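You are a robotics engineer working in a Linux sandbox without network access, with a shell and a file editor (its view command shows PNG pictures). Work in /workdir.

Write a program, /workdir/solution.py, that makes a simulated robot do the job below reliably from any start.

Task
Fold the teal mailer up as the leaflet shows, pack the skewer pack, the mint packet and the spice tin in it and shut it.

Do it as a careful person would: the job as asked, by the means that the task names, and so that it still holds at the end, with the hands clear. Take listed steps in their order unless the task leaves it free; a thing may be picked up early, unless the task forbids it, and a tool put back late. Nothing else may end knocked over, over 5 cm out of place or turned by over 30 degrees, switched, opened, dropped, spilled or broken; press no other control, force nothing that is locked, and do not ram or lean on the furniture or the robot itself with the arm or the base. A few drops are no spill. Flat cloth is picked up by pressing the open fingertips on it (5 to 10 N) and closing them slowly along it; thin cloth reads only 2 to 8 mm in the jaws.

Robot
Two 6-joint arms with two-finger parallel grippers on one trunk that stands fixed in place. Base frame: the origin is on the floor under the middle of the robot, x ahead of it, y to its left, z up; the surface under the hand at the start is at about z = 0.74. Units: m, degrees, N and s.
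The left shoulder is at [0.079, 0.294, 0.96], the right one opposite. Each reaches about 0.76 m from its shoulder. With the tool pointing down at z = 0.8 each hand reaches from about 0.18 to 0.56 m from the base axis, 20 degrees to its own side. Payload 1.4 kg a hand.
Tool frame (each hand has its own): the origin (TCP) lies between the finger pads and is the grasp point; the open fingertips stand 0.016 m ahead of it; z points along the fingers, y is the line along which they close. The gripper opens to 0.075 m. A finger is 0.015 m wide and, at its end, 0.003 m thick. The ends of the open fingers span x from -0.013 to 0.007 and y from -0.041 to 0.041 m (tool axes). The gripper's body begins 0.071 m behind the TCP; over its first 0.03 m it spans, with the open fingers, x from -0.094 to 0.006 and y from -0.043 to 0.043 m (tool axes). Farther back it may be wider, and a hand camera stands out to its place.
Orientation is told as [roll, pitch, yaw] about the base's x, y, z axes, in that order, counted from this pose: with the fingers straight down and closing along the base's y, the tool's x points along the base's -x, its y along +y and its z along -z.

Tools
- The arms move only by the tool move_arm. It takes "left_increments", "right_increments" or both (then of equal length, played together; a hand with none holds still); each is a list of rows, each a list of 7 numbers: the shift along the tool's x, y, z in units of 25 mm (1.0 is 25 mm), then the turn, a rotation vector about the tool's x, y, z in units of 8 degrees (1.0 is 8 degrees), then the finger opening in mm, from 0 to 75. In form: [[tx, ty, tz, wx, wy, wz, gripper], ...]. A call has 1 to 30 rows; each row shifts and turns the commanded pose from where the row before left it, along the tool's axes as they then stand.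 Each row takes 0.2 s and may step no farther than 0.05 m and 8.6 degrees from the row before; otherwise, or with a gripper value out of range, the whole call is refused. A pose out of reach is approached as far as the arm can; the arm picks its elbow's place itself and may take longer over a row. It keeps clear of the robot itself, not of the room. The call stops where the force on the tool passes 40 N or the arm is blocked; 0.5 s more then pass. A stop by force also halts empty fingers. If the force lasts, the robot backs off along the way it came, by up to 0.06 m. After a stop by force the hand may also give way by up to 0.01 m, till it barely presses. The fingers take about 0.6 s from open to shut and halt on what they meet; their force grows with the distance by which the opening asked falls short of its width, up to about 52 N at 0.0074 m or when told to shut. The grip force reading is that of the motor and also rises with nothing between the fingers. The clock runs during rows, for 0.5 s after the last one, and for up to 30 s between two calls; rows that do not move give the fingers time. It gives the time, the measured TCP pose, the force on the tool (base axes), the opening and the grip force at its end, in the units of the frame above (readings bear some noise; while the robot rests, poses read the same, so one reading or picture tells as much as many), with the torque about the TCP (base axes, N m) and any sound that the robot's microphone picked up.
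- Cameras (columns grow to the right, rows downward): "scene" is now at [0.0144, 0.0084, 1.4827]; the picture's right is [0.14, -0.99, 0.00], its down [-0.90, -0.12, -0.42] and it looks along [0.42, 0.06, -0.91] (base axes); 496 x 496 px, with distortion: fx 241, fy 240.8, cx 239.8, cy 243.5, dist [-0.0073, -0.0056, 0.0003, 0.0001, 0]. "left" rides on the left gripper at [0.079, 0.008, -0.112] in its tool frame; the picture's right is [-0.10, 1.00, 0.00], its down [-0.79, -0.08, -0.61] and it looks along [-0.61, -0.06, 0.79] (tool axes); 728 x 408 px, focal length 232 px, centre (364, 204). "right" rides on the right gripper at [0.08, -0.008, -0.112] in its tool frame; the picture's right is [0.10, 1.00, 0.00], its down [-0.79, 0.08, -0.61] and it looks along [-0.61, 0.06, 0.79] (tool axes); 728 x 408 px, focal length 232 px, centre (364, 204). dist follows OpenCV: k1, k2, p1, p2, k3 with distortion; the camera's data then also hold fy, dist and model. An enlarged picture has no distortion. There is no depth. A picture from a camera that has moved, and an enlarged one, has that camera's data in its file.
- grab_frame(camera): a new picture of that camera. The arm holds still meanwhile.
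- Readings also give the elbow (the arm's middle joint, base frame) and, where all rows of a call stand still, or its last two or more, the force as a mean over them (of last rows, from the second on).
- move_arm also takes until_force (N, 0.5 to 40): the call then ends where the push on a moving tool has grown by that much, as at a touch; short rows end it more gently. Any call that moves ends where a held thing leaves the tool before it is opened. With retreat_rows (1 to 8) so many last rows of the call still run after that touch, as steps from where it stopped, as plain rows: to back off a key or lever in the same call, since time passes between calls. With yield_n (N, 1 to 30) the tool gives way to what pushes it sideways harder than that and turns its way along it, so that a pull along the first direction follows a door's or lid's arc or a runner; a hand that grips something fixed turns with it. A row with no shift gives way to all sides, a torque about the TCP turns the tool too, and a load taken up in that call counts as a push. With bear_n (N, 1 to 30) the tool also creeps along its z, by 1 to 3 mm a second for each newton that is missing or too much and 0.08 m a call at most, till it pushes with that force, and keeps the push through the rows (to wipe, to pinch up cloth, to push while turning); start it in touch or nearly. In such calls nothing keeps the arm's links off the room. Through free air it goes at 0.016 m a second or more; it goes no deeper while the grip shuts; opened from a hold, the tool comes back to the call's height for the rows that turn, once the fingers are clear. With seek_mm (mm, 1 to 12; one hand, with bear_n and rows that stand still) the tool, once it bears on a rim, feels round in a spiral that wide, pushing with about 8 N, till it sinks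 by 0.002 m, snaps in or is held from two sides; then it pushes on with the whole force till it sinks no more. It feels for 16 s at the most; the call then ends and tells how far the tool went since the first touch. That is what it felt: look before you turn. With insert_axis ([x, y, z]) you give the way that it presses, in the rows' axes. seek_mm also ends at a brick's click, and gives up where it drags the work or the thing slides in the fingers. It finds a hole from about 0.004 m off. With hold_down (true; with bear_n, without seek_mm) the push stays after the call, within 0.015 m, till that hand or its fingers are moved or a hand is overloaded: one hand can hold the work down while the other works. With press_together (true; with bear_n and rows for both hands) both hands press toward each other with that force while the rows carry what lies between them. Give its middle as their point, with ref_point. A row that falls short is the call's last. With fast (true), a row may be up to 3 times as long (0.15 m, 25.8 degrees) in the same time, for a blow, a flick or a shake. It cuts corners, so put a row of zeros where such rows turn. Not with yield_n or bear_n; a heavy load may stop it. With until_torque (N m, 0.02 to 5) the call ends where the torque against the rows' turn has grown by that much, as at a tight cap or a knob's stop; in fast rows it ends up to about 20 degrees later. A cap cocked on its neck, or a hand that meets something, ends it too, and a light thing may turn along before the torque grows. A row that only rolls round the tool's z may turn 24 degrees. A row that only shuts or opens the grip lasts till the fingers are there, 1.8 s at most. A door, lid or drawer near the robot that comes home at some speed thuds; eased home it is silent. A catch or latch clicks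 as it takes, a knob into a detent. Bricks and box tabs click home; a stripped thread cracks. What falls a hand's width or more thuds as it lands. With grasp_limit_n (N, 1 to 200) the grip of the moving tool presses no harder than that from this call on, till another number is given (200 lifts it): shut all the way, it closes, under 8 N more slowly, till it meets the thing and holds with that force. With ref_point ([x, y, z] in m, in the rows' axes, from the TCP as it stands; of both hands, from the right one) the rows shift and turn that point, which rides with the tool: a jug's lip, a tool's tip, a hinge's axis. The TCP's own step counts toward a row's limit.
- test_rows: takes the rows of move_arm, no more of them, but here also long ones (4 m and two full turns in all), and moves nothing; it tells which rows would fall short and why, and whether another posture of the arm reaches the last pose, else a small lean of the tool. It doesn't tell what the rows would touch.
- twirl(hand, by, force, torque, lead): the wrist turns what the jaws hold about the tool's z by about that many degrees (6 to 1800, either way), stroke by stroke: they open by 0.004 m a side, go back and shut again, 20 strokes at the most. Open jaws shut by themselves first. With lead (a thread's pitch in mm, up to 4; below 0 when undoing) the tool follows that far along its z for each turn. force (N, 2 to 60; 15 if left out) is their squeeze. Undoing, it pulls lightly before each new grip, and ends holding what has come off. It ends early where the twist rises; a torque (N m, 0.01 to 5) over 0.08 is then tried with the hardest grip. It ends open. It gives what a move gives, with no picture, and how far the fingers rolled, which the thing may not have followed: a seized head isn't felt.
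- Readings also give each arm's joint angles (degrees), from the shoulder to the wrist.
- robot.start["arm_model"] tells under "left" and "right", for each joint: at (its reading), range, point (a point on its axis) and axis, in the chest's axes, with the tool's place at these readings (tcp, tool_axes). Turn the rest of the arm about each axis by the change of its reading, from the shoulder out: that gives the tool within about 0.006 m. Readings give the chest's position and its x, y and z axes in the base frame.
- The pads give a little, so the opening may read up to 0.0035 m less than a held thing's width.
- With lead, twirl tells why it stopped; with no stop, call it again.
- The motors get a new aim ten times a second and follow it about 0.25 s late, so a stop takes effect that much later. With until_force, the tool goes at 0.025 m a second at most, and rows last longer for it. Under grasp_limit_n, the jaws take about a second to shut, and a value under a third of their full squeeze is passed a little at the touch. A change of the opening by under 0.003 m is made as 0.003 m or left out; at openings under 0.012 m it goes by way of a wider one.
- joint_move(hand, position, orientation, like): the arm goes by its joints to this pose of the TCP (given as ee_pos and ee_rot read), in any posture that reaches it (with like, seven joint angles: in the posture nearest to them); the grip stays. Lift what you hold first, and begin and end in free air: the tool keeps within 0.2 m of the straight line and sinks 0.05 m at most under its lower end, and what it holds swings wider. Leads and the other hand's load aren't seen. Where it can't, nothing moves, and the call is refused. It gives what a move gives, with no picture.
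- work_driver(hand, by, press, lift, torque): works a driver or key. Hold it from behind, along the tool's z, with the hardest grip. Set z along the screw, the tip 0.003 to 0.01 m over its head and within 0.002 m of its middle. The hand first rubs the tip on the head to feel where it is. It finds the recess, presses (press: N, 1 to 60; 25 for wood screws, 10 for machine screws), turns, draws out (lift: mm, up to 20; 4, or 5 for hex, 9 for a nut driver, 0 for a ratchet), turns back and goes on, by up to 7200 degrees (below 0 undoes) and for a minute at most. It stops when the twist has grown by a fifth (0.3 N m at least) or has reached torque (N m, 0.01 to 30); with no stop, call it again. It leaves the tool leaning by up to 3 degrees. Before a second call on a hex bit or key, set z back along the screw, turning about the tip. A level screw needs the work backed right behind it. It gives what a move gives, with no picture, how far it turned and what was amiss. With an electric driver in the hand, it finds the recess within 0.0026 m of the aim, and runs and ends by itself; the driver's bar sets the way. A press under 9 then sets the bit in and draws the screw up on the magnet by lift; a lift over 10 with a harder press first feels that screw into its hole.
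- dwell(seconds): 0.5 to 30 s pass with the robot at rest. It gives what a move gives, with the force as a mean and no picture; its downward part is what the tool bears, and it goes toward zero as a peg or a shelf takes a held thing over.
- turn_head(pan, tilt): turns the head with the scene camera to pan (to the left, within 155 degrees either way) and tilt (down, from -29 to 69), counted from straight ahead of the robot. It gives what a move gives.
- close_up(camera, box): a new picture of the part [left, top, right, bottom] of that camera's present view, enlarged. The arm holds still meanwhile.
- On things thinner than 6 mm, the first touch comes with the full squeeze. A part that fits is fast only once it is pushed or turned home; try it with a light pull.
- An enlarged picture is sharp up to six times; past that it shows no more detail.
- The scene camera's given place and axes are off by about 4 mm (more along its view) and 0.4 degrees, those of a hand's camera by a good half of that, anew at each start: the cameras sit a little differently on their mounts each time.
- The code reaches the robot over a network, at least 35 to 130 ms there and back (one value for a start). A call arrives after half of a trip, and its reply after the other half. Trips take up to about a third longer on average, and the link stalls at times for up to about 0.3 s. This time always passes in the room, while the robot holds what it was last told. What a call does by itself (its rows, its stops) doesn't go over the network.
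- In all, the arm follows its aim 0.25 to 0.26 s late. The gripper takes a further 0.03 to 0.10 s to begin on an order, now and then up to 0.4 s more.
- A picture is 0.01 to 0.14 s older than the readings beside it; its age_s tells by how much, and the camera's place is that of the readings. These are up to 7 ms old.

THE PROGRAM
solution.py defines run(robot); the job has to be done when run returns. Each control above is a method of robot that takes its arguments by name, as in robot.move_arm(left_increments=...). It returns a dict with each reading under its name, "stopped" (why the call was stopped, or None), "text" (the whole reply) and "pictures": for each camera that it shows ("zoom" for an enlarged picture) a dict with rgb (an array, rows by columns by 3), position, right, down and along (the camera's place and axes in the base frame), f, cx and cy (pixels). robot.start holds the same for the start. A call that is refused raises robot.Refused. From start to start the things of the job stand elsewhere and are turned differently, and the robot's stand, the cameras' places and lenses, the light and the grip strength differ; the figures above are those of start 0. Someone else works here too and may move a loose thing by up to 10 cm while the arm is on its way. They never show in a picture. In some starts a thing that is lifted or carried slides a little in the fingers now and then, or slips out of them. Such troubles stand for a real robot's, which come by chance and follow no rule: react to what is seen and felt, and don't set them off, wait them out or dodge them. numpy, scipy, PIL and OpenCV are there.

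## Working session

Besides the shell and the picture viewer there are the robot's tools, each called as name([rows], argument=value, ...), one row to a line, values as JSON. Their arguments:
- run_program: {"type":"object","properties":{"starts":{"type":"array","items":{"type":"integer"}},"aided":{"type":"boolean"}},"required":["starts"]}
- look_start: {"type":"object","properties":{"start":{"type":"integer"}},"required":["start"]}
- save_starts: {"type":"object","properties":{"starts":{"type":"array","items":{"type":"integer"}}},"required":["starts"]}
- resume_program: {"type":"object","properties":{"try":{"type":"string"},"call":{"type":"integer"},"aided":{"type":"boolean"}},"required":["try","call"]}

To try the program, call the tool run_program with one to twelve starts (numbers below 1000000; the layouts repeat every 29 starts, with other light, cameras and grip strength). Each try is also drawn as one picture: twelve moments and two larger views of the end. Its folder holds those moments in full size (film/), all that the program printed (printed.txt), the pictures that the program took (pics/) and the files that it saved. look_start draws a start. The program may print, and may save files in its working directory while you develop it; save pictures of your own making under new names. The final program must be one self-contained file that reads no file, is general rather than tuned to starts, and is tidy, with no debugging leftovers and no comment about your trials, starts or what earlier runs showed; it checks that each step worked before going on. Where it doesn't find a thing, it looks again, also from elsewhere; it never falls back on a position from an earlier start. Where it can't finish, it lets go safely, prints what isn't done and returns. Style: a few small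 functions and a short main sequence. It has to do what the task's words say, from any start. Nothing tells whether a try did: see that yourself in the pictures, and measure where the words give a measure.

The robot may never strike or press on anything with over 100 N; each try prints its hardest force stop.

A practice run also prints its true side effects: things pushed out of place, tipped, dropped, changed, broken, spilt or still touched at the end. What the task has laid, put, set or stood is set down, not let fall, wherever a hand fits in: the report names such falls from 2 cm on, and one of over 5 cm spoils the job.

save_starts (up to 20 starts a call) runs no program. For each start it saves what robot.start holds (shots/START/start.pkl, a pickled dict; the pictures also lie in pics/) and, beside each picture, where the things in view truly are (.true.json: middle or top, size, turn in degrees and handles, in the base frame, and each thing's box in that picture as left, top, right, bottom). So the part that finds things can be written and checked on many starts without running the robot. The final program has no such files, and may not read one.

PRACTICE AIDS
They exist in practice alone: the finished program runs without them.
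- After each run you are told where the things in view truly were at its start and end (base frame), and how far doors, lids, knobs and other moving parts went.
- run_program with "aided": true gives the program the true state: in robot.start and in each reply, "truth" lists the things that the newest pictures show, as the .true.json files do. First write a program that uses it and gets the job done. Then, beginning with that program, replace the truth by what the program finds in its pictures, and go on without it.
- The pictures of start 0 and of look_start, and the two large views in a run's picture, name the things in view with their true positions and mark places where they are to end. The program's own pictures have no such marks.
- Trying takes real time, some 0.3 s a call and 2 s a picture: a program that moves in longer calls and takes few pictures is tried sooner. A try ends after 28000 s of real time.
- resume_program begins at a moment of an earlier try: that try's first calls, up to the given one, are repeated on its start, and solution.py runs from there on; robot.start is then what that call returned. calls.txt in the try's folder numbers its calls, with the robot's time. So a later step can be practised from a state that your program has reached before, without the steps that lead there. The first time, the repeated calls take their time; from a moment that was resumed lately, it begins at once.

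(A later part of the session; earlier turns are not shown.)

```bash
cd /workdir && cat src/3_mailer.py src/6_prepare.py
```

```text
# ---------------------------------------------------------------- the mailer

CARD = 3.0


class Panel:
    """A stiff part of the blank: its corners (u, v) when flat, and the crease on which it hangs from its parent."""

    def __init__(self, parent, crease, corners):
        self.parent, self.corners = parent, np.array(corners, float)
        self.pivot = np.array([*crease, CARD / 2])
        self.axis = np.cross([*np.sign(self.corners.mean(0) - crease) * (self.pivot[:2] != 0), 0], UP)
        self.rim, self.outward = outline(self.corners)
        normals = np.unique(self.outward.round(6), axis=0)
        self.sides = np.c_[normals, -(self.corners @ normals.T).max(0)]

    def covers(self, points):
        return (points[:, :2] @ self.sides[:, :2].T + self.sides[:, 2]).max(1) <= 0


def outline(corners, spacing=3.0):
    """Points along a convex polygon, and their outward normals."""
    points, normals = [], []
    for a, b in zip(corners, np.roll(corners, -1, 0)):
        length = np.linalg.norm(b - a)
        count = int(length / spacing) + 1
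        normal = np.array([b[1] - a[1], a[0] - b[0]]) / length
        points += list(a + np.outer(np.arange(count) + 0.5, b - a) / count)
        normals += [normal * np.sign(normal @ (a - corners.mean(0)))] * count
    return np.array(points), np.array(normals)


def lay_out_blank():
    def mirrored(half):
        return half + [(u, -v) for u, v in half[::-1]]

    panels = {
        'base': Panel('table', (61.5, 0), mirrored([(-61.5, 103), (61.5, 103)])),
        'front': Panel('base', (-61.5, 0), mirrored([(-131.5, 100), (-61.5, 100)])),
        'back': Panel('base', (61.5, 0), mirrored([(61.5, 100), (131.5, 100)])),
        'lid': Panel('back', (131.5, 0), mirrored([(131.5, 91.5), (252, 91.5)])),
        'tuck': Panel('lid', (252, 0), mirrored([(252, 87.5), (300, 87.5), (310, 83), (316, 76), (318, 67)]))}
    wing = [(135, 91.5), (138, 103), (142, 112), (149, 122), (160, 135), (175, 146.5), (187, 153.5), (224, 153.5), (247, 91.5)]
    for side in (1, -1):
        for name, parent, corners in (
                ('front ear', 'front', [(-64, 100), (-129.5, 100), (-128, 132), (-113, 157), (-64, 157)]),
                ('back ear', 'back', [(64, 100), (129.5, 100), (128, 132), (113, 157), (64, 157)]),
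                ('wing', 'lid', wing),
                ('outer', 'base', [(-63, 103), (-63, 174), (63, 174), (63, 103)]),
                ('top', ('outer', side), [(-59, 174), (-59, 181), (59, 181), (59, 174)]),
                ('inner', ('top', side), [(-58.5, 181), (-56, 249), (56, 249), (58.5, 181)])):
            panels[name, side] = Panel(parent, (0, side * corners[0][1]), [(u, side * v) for u, v in corners])
    for panel in panels.values():
        panel.creased = np.any([other.covers(panel.rim + panel.outward) for other in panels.values()], 0)
    base = panels['base']
    for mirror in product((1, -1), repeat=2):
        rim, outward = outline(np.array([(20, 93.5), (46, 93.5), (46, 99.5), (20, 99.5)]) * mirror)  # a slot
        base.rim, base.outward = np.r_[base.rim, rim], np.r_[base.outward, -outward]
        base.creased = np.r_[base.creased, np.zeros(len(rim), bool)]
    return panels


PANELS = lay_out_blank()


def both(name, value):
    return {(name, 1): value, (name, -1): value}


class Mailer:
    """Where the mailer stands (x, y, heading of u) and how far each panel is folded."""

    def __init__(self, place, angles=None):
        self.place, self.angles = np.array(place, float), angles or dict.fromkeys(PANELS, 0.0)
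        self.frames = {'table': frame([*place[:2], TABLE], turning(np.radians(place[2]) * UP))}

    def bent(self, angles):
        return Mailer(self.place, {**self.angles, **angles})

    def moved(self, place):
        return Mailer(place, self.angles)

    def frame(self, name):
        if name not in self.frames:
            panel = PANELS[name]
            self.frames[name] = self.frame(panel.parent) @ hinged(panel.pivot, np.radians(self.angles[name]) * panel.axis)
        return self.frames[name]

    def point(self, point, name='table'):
        """A point of the flat blank, as the named panel carries it."""
        return carry(self.frame(name), point)

    def way(self, direction, name='table'):
        return self.frame(name)[:3, :3] @ np.array(direction, float)

    def local(self, point):
        return seen_from(self.frames['table'], point)

    def tool(self, point, along, camera, tip=TIP, name='table'):
        return self.frame(name) @ tool(np.array(point, float), along, camera, tip)

    def hand(self, point, lean, tip=TIP):
        return self.tool(point, *leaning(*lean), tip)

    def pinching(self, name, point, heading, side=-1):
        """The pose with the fingertips on both faces of a panel; `heading` is the fingers' way in the flat blank."""
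        return self.tool((*point, CARD / 2), level(heading), level(heading + 90 * side), name=name)

    def behind(self, name, point, lean, gap):
        """The pose with the shut fingertips `gap` off a point of a panel's outer face."""
        axes = self.hand(NONE, lean)[:3, :3]
        thickness = np.abs(self.way(UP, name) @ axes) @ [6, 3, 0]
        return tool(self.point((*point, -gap - thickness), name), axes[:, 2], axes[:, 0])

    def astride(self, side, point, tilt, lean, tip=TIP):
        """The pose with the jaws across a side wall; the fingers `tilt` toward the base and `lean` toward the lid."""
        inward, ahead = np.array([0, -side * sin(tilt), -cos(tilt)]), level(0)
        return self.tool(point, cos(lean) * inward + sin(lean) * ahead, sin(lean) * inward - cos(lean) * ahead, tip)

    def corners(self, name):
        flat = PANELS[name].corners
        return self.point(np.c_[flat, np.full(len(flat), CARD / 2)], name)

    def first_hit(self, eye, points):
        """How far along the way from the eye to each point the first panel lies (1 at the point)."""
        first = np.full(len(points), np.inf)
        for name, panel in PANELS.items():
            start, ends = seen_from(self.frame(name), eye), seen_from(self.frame(name), points)
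            share = (start[2] - CARD / 2) / (start[2] - ends[:, 2] + 1e-9)
            hit = panel.covers(start + share[:, None] * (ends - start)) & (share > 0)
            first[hit] = np.minimum(first, share)[hit]
        return first

    def rims(self, eye, inset=0.0, along=0.0):
        """Points along the panels' rims, on the faces that look toward the eye."""
        points = []
        for name, panel in PANELS.items():
            face = CARD * (seen_from(self.frame(name), eye)[2] > CARD / 2)
            rim = panel.rim + panel.outward @ [[-inset, along], [-along, -inset]]
            points.append(self.point(np.c_[rim, np.full(len(rim), face)], name))
        return np.vstack(points)

    def rims_in_sight(self, eye):
        """Which rim points show: cut edges that nothing hides, and creases against the table."""
        creased = np.concatenate([panel.creased for panel in PANELS.values()])
        shown = self.first_hit(eye, self.rims(eye, 1.0)) > 0.996
        shown[creased & shown] = np.isinf(self.first_hit(eye, self.rims(eye, -4.0)[creased & shown]))
        return shown



# ---------------------------------------------------------------- making room

HOME = np.array([432.0, 0.0, 0.0])  # where both hands work best on the mailer
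HANDS_ROOM = [(-130, -330, 0), (-130, 330, 0), (80, 330, 0), (80, -330, 0)]


def footprint(*boxes, margin=0):
    shape = stencil([box.corners(name) for box in boxes for name in PANELS])
    return cv2.dilate(shape, np.ones((1 + 2 * int(margin / CELL),) * 2))


def clash(a, b):
    return np.count_nonzero(a & b)


def outward(arm, points):
    """How far from the arm's shoulder points lie, and in which direction."""
    way = np.asarray(points)[..., :2] - arm.pivots[0, :2]
    return np.linalg.norm(way, axis=-1), bearing(way.T).T


def slide(job, tracks):
    """Press fingertips on a flat thing and slide it slowly along with them; `tracks` gives each arm's points.

    The finger with the longer way to go presses harder."""
    poses, routes = {}, {}
    ways = {arm: np.linalg.norm(np.diff(track, axis=0), axis=1).sum() for arm, track in tracks.items()}
    for arm, track in tracks.items():
        far, heading = outward(arm, track)
        tilt = np.interp(far.max(), [440, 550, 700], [5, 22, 52])
        lean = leaning(heading.mean(), tilt, 80 * arm.side * (tilt > 25 or len(tracks) == 1))
        points = np.vstack([np.linspace(a, b, 3, endpoint=False) for a, b in zip(track, track[1:])] + [track[-1]])
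        poses[arm], arm.width = [tool(point, *lean) for point in points], 0
    job.play({arm: arm.swing(arm.solve(shifted(poses[arm][0], 110 * UP), NEUTRAL)) for arm in tracks})
    for arm in tracks:
        force = 4 + 5.5 * ways[arm] / max(ways.values())
        arm.press(poses[arm][0], force, 18)
        joints, routes[arm] = arm.aim, []
        for pose, ahead in zip(poses[arm], np.gradient([carry(pose, TIP) for pose in poses[arm]], axis=0)):
            joints = arm.solve(pose, joints)
            routes[arm].append((joints, 0, force * (0.55 * ahead / (np.linalg.norm(ahead) + 0.2) - UP)))
    with suppress(Trouble):  # a finger that drops off an edge can stop the arm
        job.play(routes)
    for arm in tracks:
        arm.lift()
    job.stand_back()


def parking_spot(job, name, arm, taken):
    """The nearest spot for one of the goods that is free and within the arm's easy reach."""
    place = job.goods[name]
    others = stencil([outline_of(other, where, 22) for other, where in job.goods.items() if other != name])
    unfit, in_the_way = taken | others | ~job.table, others | footprint(job.box)

    def cost(spot):
        there = [*spot, place[2]]
        way = cv2.convexHull(np.float32([*outline_of(name, place), *outline_of(name, there)])[:, :2].copy())[:, 0]
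        awkward = max(0, outward(arm, spot)[0] - 440, 265 - spot[0], 360 - np.hypot(spot[0], max(0, abs(spot[1]) - 280)))
        return (10 * clash(stencil([outline_of(name, there, 10)]), unfit) + 2 * clash(stencil([way]), in_the_way)
                + 10 * awkward + np.linalg.norm(spot - place[:2]))

    spots = [np.array([x, arm.side * y]) for x in range(280, 500, 15) for y in range(160, 620, 15)]
    best = min(spots, key=cost)
    return best if cost(best) < cost(place[:2]) - 120 else None


def park(job, name, taken):
    """Slide one of the goods off the taken part of the table and into reach; gives the arm on its side."""
    for _ in range(8):
        place = job.find(name)
        arm = job.left if place[1] > job.box.place[1] else job.right
        spot = parking_spot(job, name, arm, taken)
        if spot is None:
            return arm
        ends = [(*point, TABLE + GOODS[name][2] - 5) for point in (place[:2], spot)]
        slide(job, {arm: np.linspace(*ends, int(np.linalg.norm(spot - place[:2]) / 14) + 2)})
    raise Trouble(f'the {name} does not go out of the way')


def obstacles(job):
    return (~job.table & (CHART[..., 0] > job.edge + 60)) | (CHART[..., 0] < 110)


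def hindrance(job, place, margin):
    """How badly the blank lies there for folding: near obstacles, or with its front edge just at the table's."""
    box = Mailer(place)
    inside = box.point((-131.5, PRY_AT, 0))[0] - job.edge
    return 10 * clash(footprint(box, margin=margin), obstacles(job)) + 300 * (-6 - margin < inside < 14 + margin)


def flat_place(job):
    """Where the flat blank is to lie, with its lid away from the robot."""
    def cost(place):
        x, y, heading = place
        return hindrance(job, place, 12) + 3 * abs(x - 425 + y / 4) + y + 8 * abs(heading - y / 16)

    return np.array(min(product(range(385, 441, 5), range(0, 131, 10), range(0, 11, 2)), key=cost))


def way_to(job, place):
    """The blank at short steps from where it lies to `place`, on a bow that passes the obstacles."""
    start, end = job.box.point((62, 0, 0)), job.box.moved(place).point((62, 0, 0))
    turn, blocked = wrapped(place[2] - job.box.place[2]), obstacles(job)

    def way(bow):
        shares = np.linspace(0, 1, int(max(np.linalg.norm(end - start) / 10, abs(turn) / 3)) + 2)
        centres = start + np.outer(shares, end - start) + np.outer(sin(180 * shares), bow)
        return [job.box.moved([*(centre - 62 * level(heading))[:2], heading])
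                for centre, heading in zip(centres, job.box.place[2] + shares * turn)]

    return way(min(product((0, -35, -70), (0, 40, 80, 120), [0]),
                   key=lambda bow: 5 * clash(footprint(*way(bow), margin=8), blocked) + np.linalg.norm(bow)))


def free_card(box):
    """Points well inside the panels that lie flat, and well away from those that stand."""
    lying = [box.corners(name) for name in PANELS if box.corners(name)[:, 2].max() < TABLE + 14]
    standing = [box.corners(name) for name in PANELS if box.corners(name)[:, 2].max() >= TABLE + 14]
    free = cv2.erode(stencil(lying), np.ones((9, 9))) > cv2.dilate(stencil(standing), np.ones((33, 33)))
    points = np.array([*product(range(-115, 310, 20), range(-230, 231, 20), [CARD - 1])])
    return points[sample(free, cells(box.point(points))) > 0.5]


def longest_stroke(job, way):
    """Tracks of two fingertips, far apart, that slide the mailer as far as they can along a way."""
    contacts = free_card(way[0])
    tracks = np.array([box.point(contacts) for box in way])
    room = CELL * sample(cv2.distanceTransform(np.uint8(~obstacles(job)), cv2.DIST_L2, 3), cells(tracks))
    far, heading = np.swapaxes([outward(arm, tracks) for arm in job.arms], 0, 1)
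    fit = (230 < far) & (far < 600) & (np.abs(heading) < 50) & (tracks[..., 0] > max(295, job.edge + 30)) & (room > 60)
    apart = np.linalg.norm(contacts[:, None] - contacts, axis=2)
    fit = fit[0, :, :, None] & fit[1, :, None] & (tracks[:, :, None, 1] - tracks[:, None, :, 1] > 190) & (apart > 280)
    fit = np.logical_and.accumulate(fit)
    strain = (fit * np.maximum(far[0, :, :, None], far[1, :, None])).max(0)
    pair = np.unravel_index(np.argmax(fit.sum(0) + np.minimum(apart, 380) / 100 - np.maximum(strain - 440, 0) ** 2 / 1500), apart.shape)
    count = fit[:, pair[0], pair[1]].sum()
    expect(count > 1, 'the blank is out of reach')
    return {arm: tracks[:count, contact] for arm, contact in zip(job.arms, pair)}


def shove(job, way):
    """Slide the flat blank along a way, as far as one stroke goes."""
    tracks = longest_stroke(job, way)
    slide(job, tracks)
    job.box = way[int(0.7 * len(tracks[job.left]))]


def haul(job, way):
    """Pinch the standing front wall from above, and lead the mailer along a way by it."""
    arm = job.left if way[0].place[1] > way[-1].place[1] else job.right
    poses = [box.pinching('front', (-112, 0), -25 * arm.side, arm.side) for box in way]
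    arm.width = 40
    arm.play(arm.swing(arm.solve(shifted(drawn_back(poses[0], 60), [0, 90 * arm.side, 30]), NEUTRAL)))
    arm.go(drawn_back(poses[0], 60))
    arm.reach(drawn_back(poses[0], 26))
    arm.reach(poses[0], step=8)
    arm.pinch('front wall')
    arm.reach(*poses[1:], step=6)
    job.box = way[-1]
    arm.let_go()
    arm.go(shifted(arm.goal, [0, 90 * arm.side, 30]))
    job.stand_back()


def bring(job, place, good_enough):
    """Slide the goods aside and the mailer to a place."""
    job.stand_back()
    for _ in range(20):
        job.look()
        way = way_to(job, place)
        taken = footprint(*way[1:], margin=12) | stencil([box.point(HANDS_ROOM) for box in (way[-1], Mailer(HOME))])
        for name in job.unpacked:
            with suppress(Trouble):  # the card may hide it for now
                job.find(name)
        for name in list(job.goods):
            park(job, name, taken)
        if good_enough(job.look().place):
            return
        (haul if job.box.angles['front'] > 55 else shove)(job, way_to(job, place))
    raise Trouble('the mailer does not go to its place')


def make_room(job):
    place = flat_place(job)
    bring(job, place, lambda now: (np.abs(now - place) < [10, 15, 3]).all() and hindrance(job, now, 4) <= hindrance(job, place, 12))


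def centre(job):
    bring(job, HOME, lambda now: (np.abs(now - HOME) < [10, 14, 3]).all())


def get_ready(job, flat=False):
    """Bring the mailer back if it is off its place, and put the hands beside it."""
    place, slack, remedy = (flat_place(job), [22, 30, 7], make_room) if flat else (HOME, [18, 24, 6], centre)
    if (np.abs(job.box.place - place) > slack).any():
        remedy(job)
    job.stand_by()
```

```bash
cd /workdir && cat dev/hooks.py dev/x_lock.py x.sh sl.sh l.sh c.sh m.sh dev/sides.py; ls runs | tail -30
```

```text
# ---------------------------------------------------------------- DEV HOOKS
import pickle, sys, zlib, base64, time
CK = ''
np.set_printoptions(precision=1, suppress=True, linewidth=200)
NAMES = {'front wall': 'front', 'back wall': 'back', 'lid': 'lid', 'tuck flap': 'tuck'}
for _w, _s in (('left', 1), ('right', -1)):
    for _a, _b in (('front ear',) * 2, ('back ear',) * 2, ('outer wall', 'outer'), ('wall top', 'top'), ('inner wall', 'inner'), ('lid wing', 'wing')): NAMES[f'{_w} {_a}'] = (_b, _s)
def _short(n): return n if isinstance(n, str) else 'rl'[n[1] > 0] + ''.join(w[0] for w in n[0].split()).upper()
def log(*a):
    with open('log.txt', 'a') as f: print(*a, file=f)
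SEEN = {}; TR = {}
def _ints(v): return ','.join(str(round(a)) for a in v)
def _truth(r):
    T = {t['name'].replace('teal mailer ', ''): t for t in r.get('truth', [])}; now = {_short(n): T[k]['now'] for k, n in NAMES.items() if k in T}
    if 'teal mailer' in T: m = T['teal mailer']; now.update(x=m['centre'][0] * 1000, y=m['centre'][1] * 1000, yaw=wrapped(m['yaw'] + 90), base=m['tilt'])
    for k in GOODS:
        if k in T: now.update({k[:2] + c: 1000 * v for c, v in zip('xyz', T[k]['centre'])}); now[k[:2] + 'w'] = T[k]['yaw']; now[k[:2] + 't'] = T[k]['tilt']
    TR.update(now); new = {k: round(v) for k, v in now.items() if abs(SEEN.get(k, 0) - round(v)) > 1}; SEEN.update(new)
    return ' '.join(f'{k}={v}' for k, v in new.items())
def _where():
    f = sys._getframe(2); out = []
    while f and f.f_code.co_name != 'carry_out':
        if f.f_code.co_name not in ('play', '_logplay', 'go', 'move', '<lambda>', '_carry', 'attempt', 'guess'): out.append(f'{f.f_code.co_name}:{f.f_lineno}')
        f = f.f_back
    return '<'.join(out[:2])
_move = Rig.move
def _logmove(g, control, **kw):
    r = _move(g, control, **kw); s = ''
    for a in g.arms:
        if a.name + '_increments' in kw and getattr(g, 'box', None):
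            at = lambda P: g.box.local(carry(P, TIP))
            s += f" {a.name[0].upper()} p{_ints(at(a.pose))} e{_ints(at(a.pose) - at(a.goal))} w{a.opening:.0f} F{_ints(r[a.name + '_wrist_force'])}"
    snd = f"SOUND {r['heard']}" if r.get('heard') else ''
    log(f"  {r['time_s']:.0f} {_where()}{s} | {_truth(r)} {snd} {'STOP ' + r['stopped'][:150] if r.get('stopped') else ''}".rstrip()); return r
Rig.move = _logmove
_call = Rig.call
def _logcall(g, control, **kw):
    r = _call(g, control, **kw); g.last = r; return r
Rig.call = _logcall
_jlook = Job.look
def _loglook(job, *a, **k):
    prior = (job.box.place, job.box.angles)
    try: return _jlook(job, *a, **k)
    finally:
        t = _truth(job.last); b = job.box
        if 'truth' in job.last and any(prior[1].values()):
            p = job.last['pictures']['zoom']; pickle.dump(dict(pic={**p, 'rgb': cv2.imencode('.png', p['rgb'])[1]}, eye=job.eye, prior=prior, args=(a, k), true=dict(TR), got=(b.place, b.angles), where=_where()), open(f"look_{job.reply['time_s']:04.0f}.pkl", 'wb'))
        log(f"{job.reply['time_s']:.0f} LOOK {_where()} {b.place}" + (f" d{_ints(b.place - [TR['x'], TR['y'], TR['yaw']])} " if 'x' in TR else ' ') + ' '.join(f'{_short(n)}={v:.0f}' + (f'({TR[_short(n)]:.0f})' if abs(TR.get(_short(n), v) - v) > 2.5 else '') for n, v in b.angles.items() if abs(v) > 2.5 or abs(TR.get(_short(n), 0)) > 2.5), '|', t)
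Job.look = _loglook
_jfind = Job.find
def _logfind(job, name):
    old = job.goods.get(name, np.zeros(3)); p = _jfind(job, name)
    if np.abs(old - p)[:2].max() > 3: log(f"{job.reply['time_s']:.0f} FOUND {name} {p}")
    return p
Job.find = _logfind
_expect = expect
def expect(c, what):
    if not c: log('TROUBLE', what, _where())
    _expect(c, what)
def save(job, name):
    sc = {k: getattr(job.scene, k) for k in ('camera', 'focal', 'centre', 'size')}
    pickle.dump(dict(i=job.index, t=job.reply['time_s'], start={k: v for k, v in job.first.items() if k not in ('pictures', 'truth')}, arms=[{k: v for k, v in a.__dict__.items() if k != 'rig'} for a in job.arms], scene=sc,
        box=(job.box.place, job.box.angles), job={k: v for k, v in job.__dict__.items() if k not in ('robot', 'reply', 'left', 'right', 'arms', 'scene', 'box', 'first', 'last')}), open(f'ck_{name}.pkl', 'wb'))
_carry = carry_out; STOP = 99
def carry_out(job, step, check):
    i = [s[1] for s in STEPS].index(step)
    if i < FIRST: return True
    if i >= STOP: return False
    job.index = i
    if job.scene is not None: save(job, i)
    log(f"{job.reply['time_s']:.0f} STEP {i} {STEPS[i][0]}")
    ok = _carry(job, step, check)
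    if i == 1: log('ERRORS', *[f'{np.degrees(a.errors[:6])} {a.errors[6:]}' for a in job.arms], 'edge', job.edge)
    return ok
_init = Job.__init__; FIRST = 0
def _resume(job, robot):
    global FIRST
    ck = pickle.loads(zlib.decompress(base64.b64decode(CK))) if CK else None
    if not ck: _init(job, robot); job.first = robot.start; return
    class Old: start = ck['start']
    _init(job, Old); job.robot, job.reply, job.first, FIRST = robot, robot.start, ck['start'], ck['i']; job.__dict__.update(ck['job']); job.box = Mailer(*ck['box'])
    job.scene = View.__new__(View); job.scene.__dict__.update(ck['scene'])
    for a, d in zip(job.arms, ck['arms']): a.__dict__.update(d)
Job.__init__ = _resume

def _exp(job, side):
    arm, holder = job.hands(side)
    for a in job.arms: a.reset(job.reply)
    job.relax(job.arms); arm.width, holder.width = 18, 0
    holder.play(holder.stay(-8*UP)+holder.stay(-16*UP))
    job.box = Mailer(XPLACE, job.box.angles).bent({**rolled(side, 90, 180), ('front ear', side): 90, ('back ear', side): 90}); job.clicks = 0
    XFUN(job, arm, holder)
    arm.ease(); log('CLICKS', job.clicks)
for _i,_s in ((9,1),(10,-1)): STEPS[_i] = (STEPS[_i][0], partial(_exp, side=_s), None)
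TRIES = 1
XFUN = lock_side
#!/bin/bash
# ./x.sh runs/X step [variant.py] : experiment from the end of the roll
P=$(grep -a "LOOK look_again" $1/log.txt | awk -v t=$(grep -a "STEP $2 " $1/log.txt | cut -d' ' -f1) '$1>=t' | head -1 | grep -o "\[.*\]" | tr -d '[]' | xargs | tr ' ' ',')
T=$(sed -n "/STEP $2 /,\$p" $1/log.txt | grep -a -B1 -m1 "press_home" | head -1 | awk '{print $1}')
echo "XPLACE=[$P]" > /tmp/xp.py
CK=$1/ck_$2.pkl STOP=$(($2+1)) ./c.sh dev/x_lock.py /tmp/xp.py $3 >/dev/null
echo $P; awk -v t=$T '$2>t-1.2 && $2<t+1.2' $1/calls.txt | cut -c1-60
#!/bin/bash
# ./sl.sh runs/X from_time to_time : compact log slice
./l.sh $1 all | awk -v a=$2 -v b=$3 '{t=$1+0; if(t>0)T=t; if(T>=a&&T<=b)print}' | grep -v "reach:263\|relax:\|retreat" | sed -E 's/^ +//; s/:[0-9]+<[a-zA-Z_]+:[0-9]+//; s/STOP stopped in (row [0-9]+) \([a-z]+ hand\): (.{22}).*/STOP \2/' | cut -c1-${W:-135}
#!/bin/bash
# ./l.sh runs/X [all] : short log
if [ -n "$2" ]; then grep -v "stand_back\|wait:" $1/log.txt | cut -c1-${W:-200}; else grep "STEP\|LOOK\|TROUBLE\|STOP\|ERRORS\|FOUND\|SOUND\|PRESS" $1/log.txt | cut -c1-${W:-200}; fi
#!/bin/bash
# [CK=runs/X/ck_N.pkl] [STOP=n] ./c.sh [extra.py] : build solution.py with the dev hooks
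cd /workdir; cat src/*.py dev/hooks.py "$@" > solution.py
[ -n "$STOP" ] && echo "STOP = $STOP" >> solution.py
if [ -n "$CK" ]; then python3 - <<P
import pickle,os,zlib,base64
raw=open('$CK','rb').read(); open('solution.py','a').write(f"CK = '{base64.b64encode(zlib.compress(raw)).decode()}'\n")
t=pickle.loads(raw)['t']; d=os.path.dirname('$CK')
L=[l.split() for l in open(d+'/calls.txt')]; print('RESUME',os.path.basename(d),[(l[0],l[3][:9]) for l in L if l[0].isdigit() and abs(float(l[1])-t)<0.06])
P
fi
python3 -m py_compile solution.py
#!/bin/bash
# [PLACE='[420,0,0]'] [ONLY=1] ./m.sh [start] : dry run of src on the mock
cd /workdir; cat src/*.py > /tmp/mock_solution.py; python3 dev/mock2.py "$@" 2>&1 | tail -${T:-40} | cut -c1-200
import re,glob,sys
for f in sorted(sum((glob.glob(p+'/log.txt') for p in sys.argv[1:]),[])):
    S={}; side=None; out=[]; last=None
    for l in open(f):
        if '|' in l: S.update({k:int(v) for k,v in re.findall(r'(\w+)=(-?\d+)',l.split('|')[1])})
        m=re.search(r'STEP (\d+)',l)
        if m:
            if out: print(f[5:-8].replace('_start','/').ljust(7),side,' '.join(out))
            side={'9':'l','10':'r'}.get(m[1]); out=[]; last=None; continue
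        if not side: continue
        w=re.match(r'\s*\d+ (\w+)',l); w=w[1] if w else ''
        st=f"{S.get(side+'T',0)}/{S.get(side+'T',0)+S.get(side+'I',0)}"
        if w=='roll_side' and last!='roll': out.append(f"[ears {S[side+'FE']},{S[side+'BE']} walls {S['front']},{S['back']} pry {st}]"); last='roll'
        if w=='press_home':
            if last=='roll': out.append('R'+prev)
            if 'STOP' not in l or 'SOUND' in l: out.append(st)
            last='press'
        if w=='draw_walls_upright' and last!='draw': out.append('draw'); last='draw'
        if 'SOUND' in l: out.append('CLICK' if w=='press_home' else f'CLICK({w[:6]})'); side_done=1
        if 'LOOK check_side' in l: out.append(f"O{S.get(side+'O',0)}|")
        prev=st
        if len(out)>30: out=out[:30]
    if out: print(f[5:-8].replace('_start','/').ljust(7),side,' '.join(out))
083_start23
083_start24
083_start3
083_start6
083_start8
083_start9
084_start0
084_start13
084_start14
084_start16
084_start22
084_start24
084_start25
084_start3
084_start6
084_start8
085_start3
086_start1
086_start10
086_start11
086_start12
086_start15
086_start17
086_start18
086_start2
086_start4
086_start5
086_start7
086_start9
087_start10
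```

```bash
cd /workdir && python3 dev/sides.py 'runs/084*' 'runs/086*' | cut -c1-230
```

```text
084/0   l [ears 93,92 walls 84,83 pry 28/30] R70/174 70/174 draw 70/178 81/179 CLICK 83/181 83/181 O90|
084/0   r [ears 94,86 walls 88,88 pry 22/25] R71/173 71/173 71/173 86/181 CLICK 86/179 O90|
084/13  l [ears 94,92 walls 85,83 pry 24/28] R68/178 78/180 CLICK(ease) draw 84/180 O90|
084/13  r [ears 93,86 walls 91,91 pry 9/29] R62/179 69/180 76/180 76/180 80/179 CLICK 80/179 O90|
084/14  l [ears 95,92 walls 84,83 pry 22/24] R68/179 80/180 CLICK 80/180 O89|
084/14  r [ears 91,88 walls 88,88 pry 25/32] R69/175 87/179 CLICK 87/179 90/180 O90|
084/16  l [ears 92,92 walls 85,84 pry 21/23] R69/175 69/178 draw 69/178 81/180 CLICK 81/180 O91|
084/16  r [ears 92,80 walls 88,88 pry 21/29] R71/173 71/173 71/173 85/181 CLICK 85/179 O90|
084/22  l [ears 93,93 walls 84,85 pry 24/30] R69/175 69/175 draw 69/177 74/180 80/179 CLICK 80/179 O91|
084/22  r [ears 93,89 walls 87,88 pry 25/31] R72/173 72/173 72/173 84/180 CLICK 84/180 O90|
084/24  l [ears 92,94 walls 84,85 pry 22/26] R70/180 80/180 CLICK 80/180 O89|
084/24  r [ears 88,92 walls 88,88 pry 27/31] R72/172 72/172 72/172 82/180 CLICK 85/180 85/180 O90|
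084/25  l [ears 96,94 walls 87,84 pry 22/25] R69/179 80/180 CLICK 80/180 O90|
084/25  r [ears 91,87 walls 87,88 pry 24/29] CLICK(relax) R80/179 89/181 91/181 91/181 91/178 91/178 O90|
084/3   l [ears 93,92 walls 83,82 pry 21/23] R61/180 64/180 draw 70/180 70/180 77/179 80/180 O89|
084/3   r [ears 94,82 walls 86,85 pry 21/28] R69/176 69/178 69/178 71/180 85/179 CLICK 85/179 O90|
084/6   l [ears 94,91 walls 83,83 pry 13/28] R69/179 76/180 CLICK(over_w) draw 82/178 O89|
084/6   r [ears 92,82 walls 91,91 pry 16/33] CLICK(follow) R80/180 88/180 91/180 93/182 93/179 93/179 O90|
084/8   l [ears 94,92 walls 86,84 pry 22/27] R69/176 81/179 CLICK 81/179 81/179 O90|
084/8   r [ears 90,90 walls 88,88 pry 21/22] R70/175 70/175 70/175 81/180 CLICK 81/178 O90|
086/1   l [ears 93,92 walls 85,85 pry 20/25] R69/179 80/180 CLICK 80/180 O89|
086/1   r [ears 90,90 walls 88,88 pry 15/31] R70/175 70/175 70/175 82/180 CLICK 82/180 O90|
086/10  l [ears 92,92 walls 85,83 pry 20/23] R72/181 69/178 draw 69/178 69/178 69/176 69/176 69/176 69/176 69/176 O90| [ears 90,90 walls 85,83 pry 69/176] R60/125 67/125 draw 66/128 72/129 59/128 62/130 68/130 66/131 66/131 O20| O
086/11  l [ears 94,92 walls 84,83 pry 20/26] R64/180 66/179 draw 79/180 79/180 CLICK 79/180 O89|
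086/11  r [ears 88,84 walls 87,87 pry 23/28] R71/173 71/173 71/173 69/179 69/177 69/177 69/177 69/177 69/177 O90| [ears 91,91 walls 87,87 pry 69/177] R69/180 80/180 CLICK 80/180 O90|
086/12  l [ears 93,92 walls 83,83 pry 21/27] R67/180 71/180 draw CLICK(press) 80/180 O89|
086/12  r [ears 93,83 walls 91,91 pry 10/33] R52/177 60/179 60/179 60/179 63/173 63/171 69/179 67/171 67/171 O52| [ears 90,90 walls 91,89 pry 39/112] O66| O50| O50| O50|
086/15  l [ears 93,91 walls 84,82 pry 25/26] R62/176 72/180 draw CLICK(draw_w) 82/180 O89|
086/15  r [ears 92,75 walls 91,91 pry 25/31] R70/175 70/175 86/179 CLICK 88/181 88/181 O90|
086/17  l [ears 94,92 walls 85,84 pry 25/29] R70/181 77/180 draw CLICK(reach) 81/180 O90|
086/17  r [ears 92,73 walls 89,91 pry 27/33] R48/76 58/84 58/84 58/84 56/82 54/80 58/84 52/80 52/80 O34| [ears 92,88 walls 89,87 pry 29/52] CLICK(follow) R80/179 85/179 O90|
086/18  l [ears 94,92 walls 86,83 pry 19/21] R64/178 75/180 CLICK(over_w) draw 79/178 O89|
086/18  r [ears 86,74 walls 91,91 pry 28/33] R122/125 122/125 122/125 122/125 139/147 O23| [ears 94,93 walls 91,90 pry 90/92] R147/152 153/158 153/158 153/158 156/161 156/161 156/161 156/161 156/161 O19| [ears 95,92 walls 91,90 pr
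086/2   l [ears 94,92 walls 84,82 pry 29/31] R65/180 65/180 draw 71/180 71/180 73/179 79/178 CLICK 79/178 O90|
086/2   r [ears 92,77 walls 88,88 pry 23/27] R70/175 70/175 70/178 85/180 CLICK 85/178 O90|
086/4   l [ears 94,92 walls 86,81 pry 20/22] R60/178 67/180 draw CLICK(follow) 80/180 O89|
086/4   r [ears 85,75 walls 90,91 pry 23/30] CLICK(follow) R80/180 85/179 O90|
086/5   l [ears 92,93 walls 83,85 pry 23/24] R69/179 80/180 CLICK 80/180 O91|
086/5   r [ears 92,90 walls 88,88 pry 20/23] R69/175 69/177 69/177 82/181 CLICK 82/181 O90|
086/7   l [ears 93,92 walls 84,82 pry 28/33] R67/180 75/180 draw CLICK(draw_w) 80/179 O89|
086/7   r [ears 94,77 walls 91,91 pry 25/31] R70/174 70/176 70/176 81/181 CLICK 83/180 83/180 O90|
086/9   l [ears 94,92 walls 85,84 pry 21/25] R70/177 70/179 draw 70/179 70/179 70/179 70/179 70/179 70/179 70/179 O91| [ears 90,90 walls 85,84 pry 70/179] R70/178 70/178 draw 70/178 70/180 70/180 70/180 70/180 70/180 70/180 O91| [
086/9   r [ears 81,84 walls 88,88 pry 24/28] R70/175 70/175 83/179 CLICK 83/179 85/179 O90|
```

```bash
cd /workdir && cat src/8_pack.py
```

```text
# ---------------------------------------------------------------- packing and shutting

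def gripping(point, heading, cant=0):
    """The pose that holds a flat thing by its long sides, canted about its length."""
    point = np.asarray(point, float)
    return hinged(point, np.radians(cant) * level(heading)) @ tool(point, *leaning(heading, 20, 0))


def bed_of(name):
    """The height in the mailer of what one of the goods is laid on."""
    return CARD + sum(GOODS[other][2] for other in list(GOODS)[:list(GOODS).index(name)])


def over_bed(job, arm, name, u, v, height):
    """The grip on one of the goods over the mailer, canted so that the wrist clears the lid."""
    return gripping(job.box.point((u, v, bed_of(name) + 5 + height)), job.box.place[2] - 81 * arm.side, 8 * arm.side)


def take(arm, name, pose, width):
    arm.reach(shifted(pose, 22 * UP), width=width)
    arm.reach(pose, step=6)
    arm.grip(0, 20)
    arm.fetched = pose
    expect(abs(arm.opening - GOODS[name][1]) < 5, f'the fingers missed the {name}')


def set_down(job, arm, name):
    above, v = 96 - bed_of(name), -3.5 * arm.side  # a thing comes to lie a little toward the arm
    arm.reach(over_bed(job, arm, name, 0, v, 10), step=10)
    expect(abs(arm.opening - GOODS[name][1]) < 5, f'the {name} has slipped')
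    arm.go(over_bed(job, arm, name, 0, v, -1), push=-UP, step=3)
    arm.fetched = None
    arm.grip(GOODS[name][1] + 9)
    arm.go(over_bed(job, arm, name, 0, v, above), over_bed(job, arm, name, -15, 230 * arm.side, above + 20), step=25)
    job.stand_back()


def lies_in_box(job, name):
    """The (u, v) and the heading with which one of the goods lies in the mailer, or None."""
    box = job.look()
    for place in find_good(job.zoom(box.corners('base'), 12), name, bed_of(name)):
        spot = box.local([*place[:2], TABLE])[:2]
        if (np.abs(spot) < [45, 70]).all():
            return np.array([*spot, place[2] - box.place[2]])


def fetch(job, name):
    """Carry one of the goods low over the table, then over a side wall into the mailer."""
    arm = park(job, name, stencil([job.box.point([(-150, -180, 0), (-150, 180, 0), (150, 180, 0), (150, -180, 0)])]))
    place, above = job.goods[name], 96 - bed_of(name)
    natural = outward(arm, place)[1] - 15 * arm.side
    start = np.array([*place[:2], TABLE + 5, natural + wrapped(place[2] - natural, 180)])
    end = np.array([*job.box.point((-15, 225 * arm.side, 42)), job.box.place[2] - 81 * arm.side])
    pick, arm.width = gripping(start[:3], start[3]), 75
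    arm.play(arm.swing(arm.solve(shifted(pick, 80 * UP), NEUTRAL)))
    take(arm, name, pick, 75)
    arm.go(*(gripping(row[:3], row[3]) for row in np.linspace(start + [0, 0, 34, 0], end, 4)), step=25, turn=6)
    expect(abs(arm.opening - GOODS[name][1]) < 5, f'the {name} has slipped')
    job.look()
    arm.go(*(over_bed(job, arm, name, u, v * arm.side, above) for u, v in ((-15, 205), (-8, 60), (0, 0))), step=25, turn=6)
    set_down(job, arm, name)


def regrasp(job, name, spot):
    """Take one of the goods up in the mailer, with the hand that it is turned for, and lay it in the middle."""
    arm = min(job.arms, key=lambda arm: abs(wrapped(spot[2] + 81 * arm.side, 180)))
    turn = np.radians(np.clip(wrapped(spot[2] + 81 * arm.side, 180), -12, 12))
    pose, arm.width = over_bed(job, arm, name, *spot[:2], 1), min(GOODS[name][1] + 26, 73)
    arm.play(arm.swing(arm.solve(over_bed(job, arm, name, -15, 230 * arm.side, 110), NEUTRAL)))
    arm.go(over_bed(job, arm, name, *spot[:2], 96 - bed_of(name)))
    take(arm, name, hinged(carry(pose, TIP), turn * UP) @ pose, arm.width)
    set_down(job, arm, name)


def pack(job, name):
    """Lay one of the goods lengthwise in the middle of the mailer, on those before it."""
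    job.stand_back()
    spot = lies_in_box(job, name)
    if (np.abs(job.box.place - HOME) > [25, 40, 8]).any():
        centre(job)
    if spot is None:
        fetch(job, name)
    else:
        regrasp(job, name, spot)


def check_packed(job, name):
    spot = lies_in_box(job, name)
    expect(spot is not None, f'the {name} is not in the mailer')
    job.goods.pop(name, None)
    job.unpacked = [other for other in job.unpacked if other != name]
    expect(abs(spot[0]) < 12 and abs(spot[1]) < min(85 - GOODS[name][0] / 2, 20), f'the {name} does not lie in the middle')


def tuck_grip(box, side):
    return box.pinching('tuck', (294, 62 * side), -102 * side, -side)


def take_tuck(job, arm):
    pose = tuck_grip(job.box, arm.side)
    arm.go(drawn_back(pose, 75), width=36)
    arm.reach(drawn_back(pose, 40), pose, step=15)
    arm.pinch('tuck flap')


def fold_tuck(job):
    get_ready(job)
    box, arm = job.look({'lid': 4, 'tuck': 4}), job.right

    def aim(tuck, lid, down):
        return tuck_grip(box.bent({'tuck': tuck, 'lid': lid}), arm.side), 0, -down * UP

    take_tuck(job, arm)
    start = box.angles['tuck']
    arm.follow([(start, box.angles['lid'], 0), (start + 15, 4, 6), (104, 3, 6)], aim, [5, 2, 2], burst=6)
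    job.wait(6)
    arm.follow([(104, 3, 6), (58, 1, 6)], aim, 6)
    arm.let_go(80, 36)


def check_tuck(job):
    expect(job.guess({'tuck': 14, 'lid': 4}, [(56,), (15,)]).angles['tuck'] > 45, 'the tuck flap has not stayed bent')


WING = [(-10, 188, -80, 62, -90, 0), (15, 188, -77, 61, -92, 3), (90, 188, -68, 60, -100, 4),
        (130, 188, -55, 58, -110, 3), (155, 188, -45, 60, -110, 3)]


def fold_wing(job, side):
    arm, holder = job.hands(side)
    get_ready(job)
    take_tuck(job, holder)
    holder.play(holder.stay(-6 * UP))
    job.look()
    push_flap(job, arm, ('wing', side), 134, WING)
    holder.let_go(80, 36)


def check_wing(job, side):
    box = job.guess({('wing', side): 14, 'lid': 4}, [(90,), (50,), (10,)])
    expect(box.angles['wing', side] > 82, 'a wing has not stayed in')


def lead_tuck_in(job, arm):
    """Bring the lid over between the open fingers, with the tuck flap bent in to pass behind the front wall."""
    box = job.box

    def aim(lid, tuck, tilt, width, down):
        point = box.local(box.bent({'lid': lid, 'tuck': tuck}).point((294, 0, 0), 'tuck'))
        return box.hand(point, (0, tilt, -90), finger(width / 2)), width, -down * UP

    lid, tuck = max(0, box.angles['lid'] - 6), box.angles['tuck']
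    keys = [(12, 105, 30, 52, 5), (26, 112, 10, 46, 5), (30, 118, 10, 36, 5), (45, 118, 22, 36, 3), (58, 118, 33, 36, 2), (67, 114, 40, 39, 2)]
    tilt = max(10, 50 - lid)
    keys = [(lid, tuck, tilt, 52, 0), (lid + 3, tuck + 10, tilt - 2, 52, 4), *(key for key in keys if key[0] > lid + 3)]
    start = aim(*keys[0])[0]
    arm.go(shifted(start, box.way([-30, -150, 30])), shifted(start, box.way([-20, 0, 30])), width=52)
    arm.reach(shifted(start, 8 * UP))
    arm.glide(keys, aim)


def shut_lid(job):
    get_ready(job)
    arm, box = job.right, job.look()

    def on_lid(lid, width):
        return box.hand(box.local(box.bent({'lid': lid}).point((226, 0, 0), 'lid')), (0, 30, -90), finger(-width / 2))

    if box.angles['lid'] < 66:
        lead_tuck_in(job, arm)
    else:
        arm.go(shifted(on_lid(60, 48), box.way([0, -150, 30])), on_lid(60, 48), width=48)
    for lid, width, force in ((74, 48, 2), (80, 60, 3), (88, 66, 4), (90, 66, 8), (90, 66, 14)):
        arm.go(on_lid(lid, width), width=width, push=-force * UP, step=4)
    job.wait(10)
    arm.lift(90)


def check_lid(job):
    """From above, a lid ajar looks much like a shut one, so a hand's camera looks at it from the side."""
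    job.stand_by()
    box, angles = job.box, np.arange(0, 106)
    job.right.reach(box.hand((-20, -190, 80), (80, 57, 0)), width=75)
    view = job.from_hand(job.right)
    edges = np.array([box.bent({'lid': angle}).point([(235, -80, 0), (235, 80, 0)], 'lid') for angle in angles])
    job.box = box.bent({'lid': angles[sample(view.teal, view.pixels(edges)).min(1).argmax()]})
    job.stand_by()
    job.stand_back()
    box = job.guess({'tuck': 8, 'lid': 1}, [(90,), (56,)])
    expect(box.angles['back'] + box.angles['lid'] > 175 and box.angles['tuck'] > 75, 'the lid is not shut')
```

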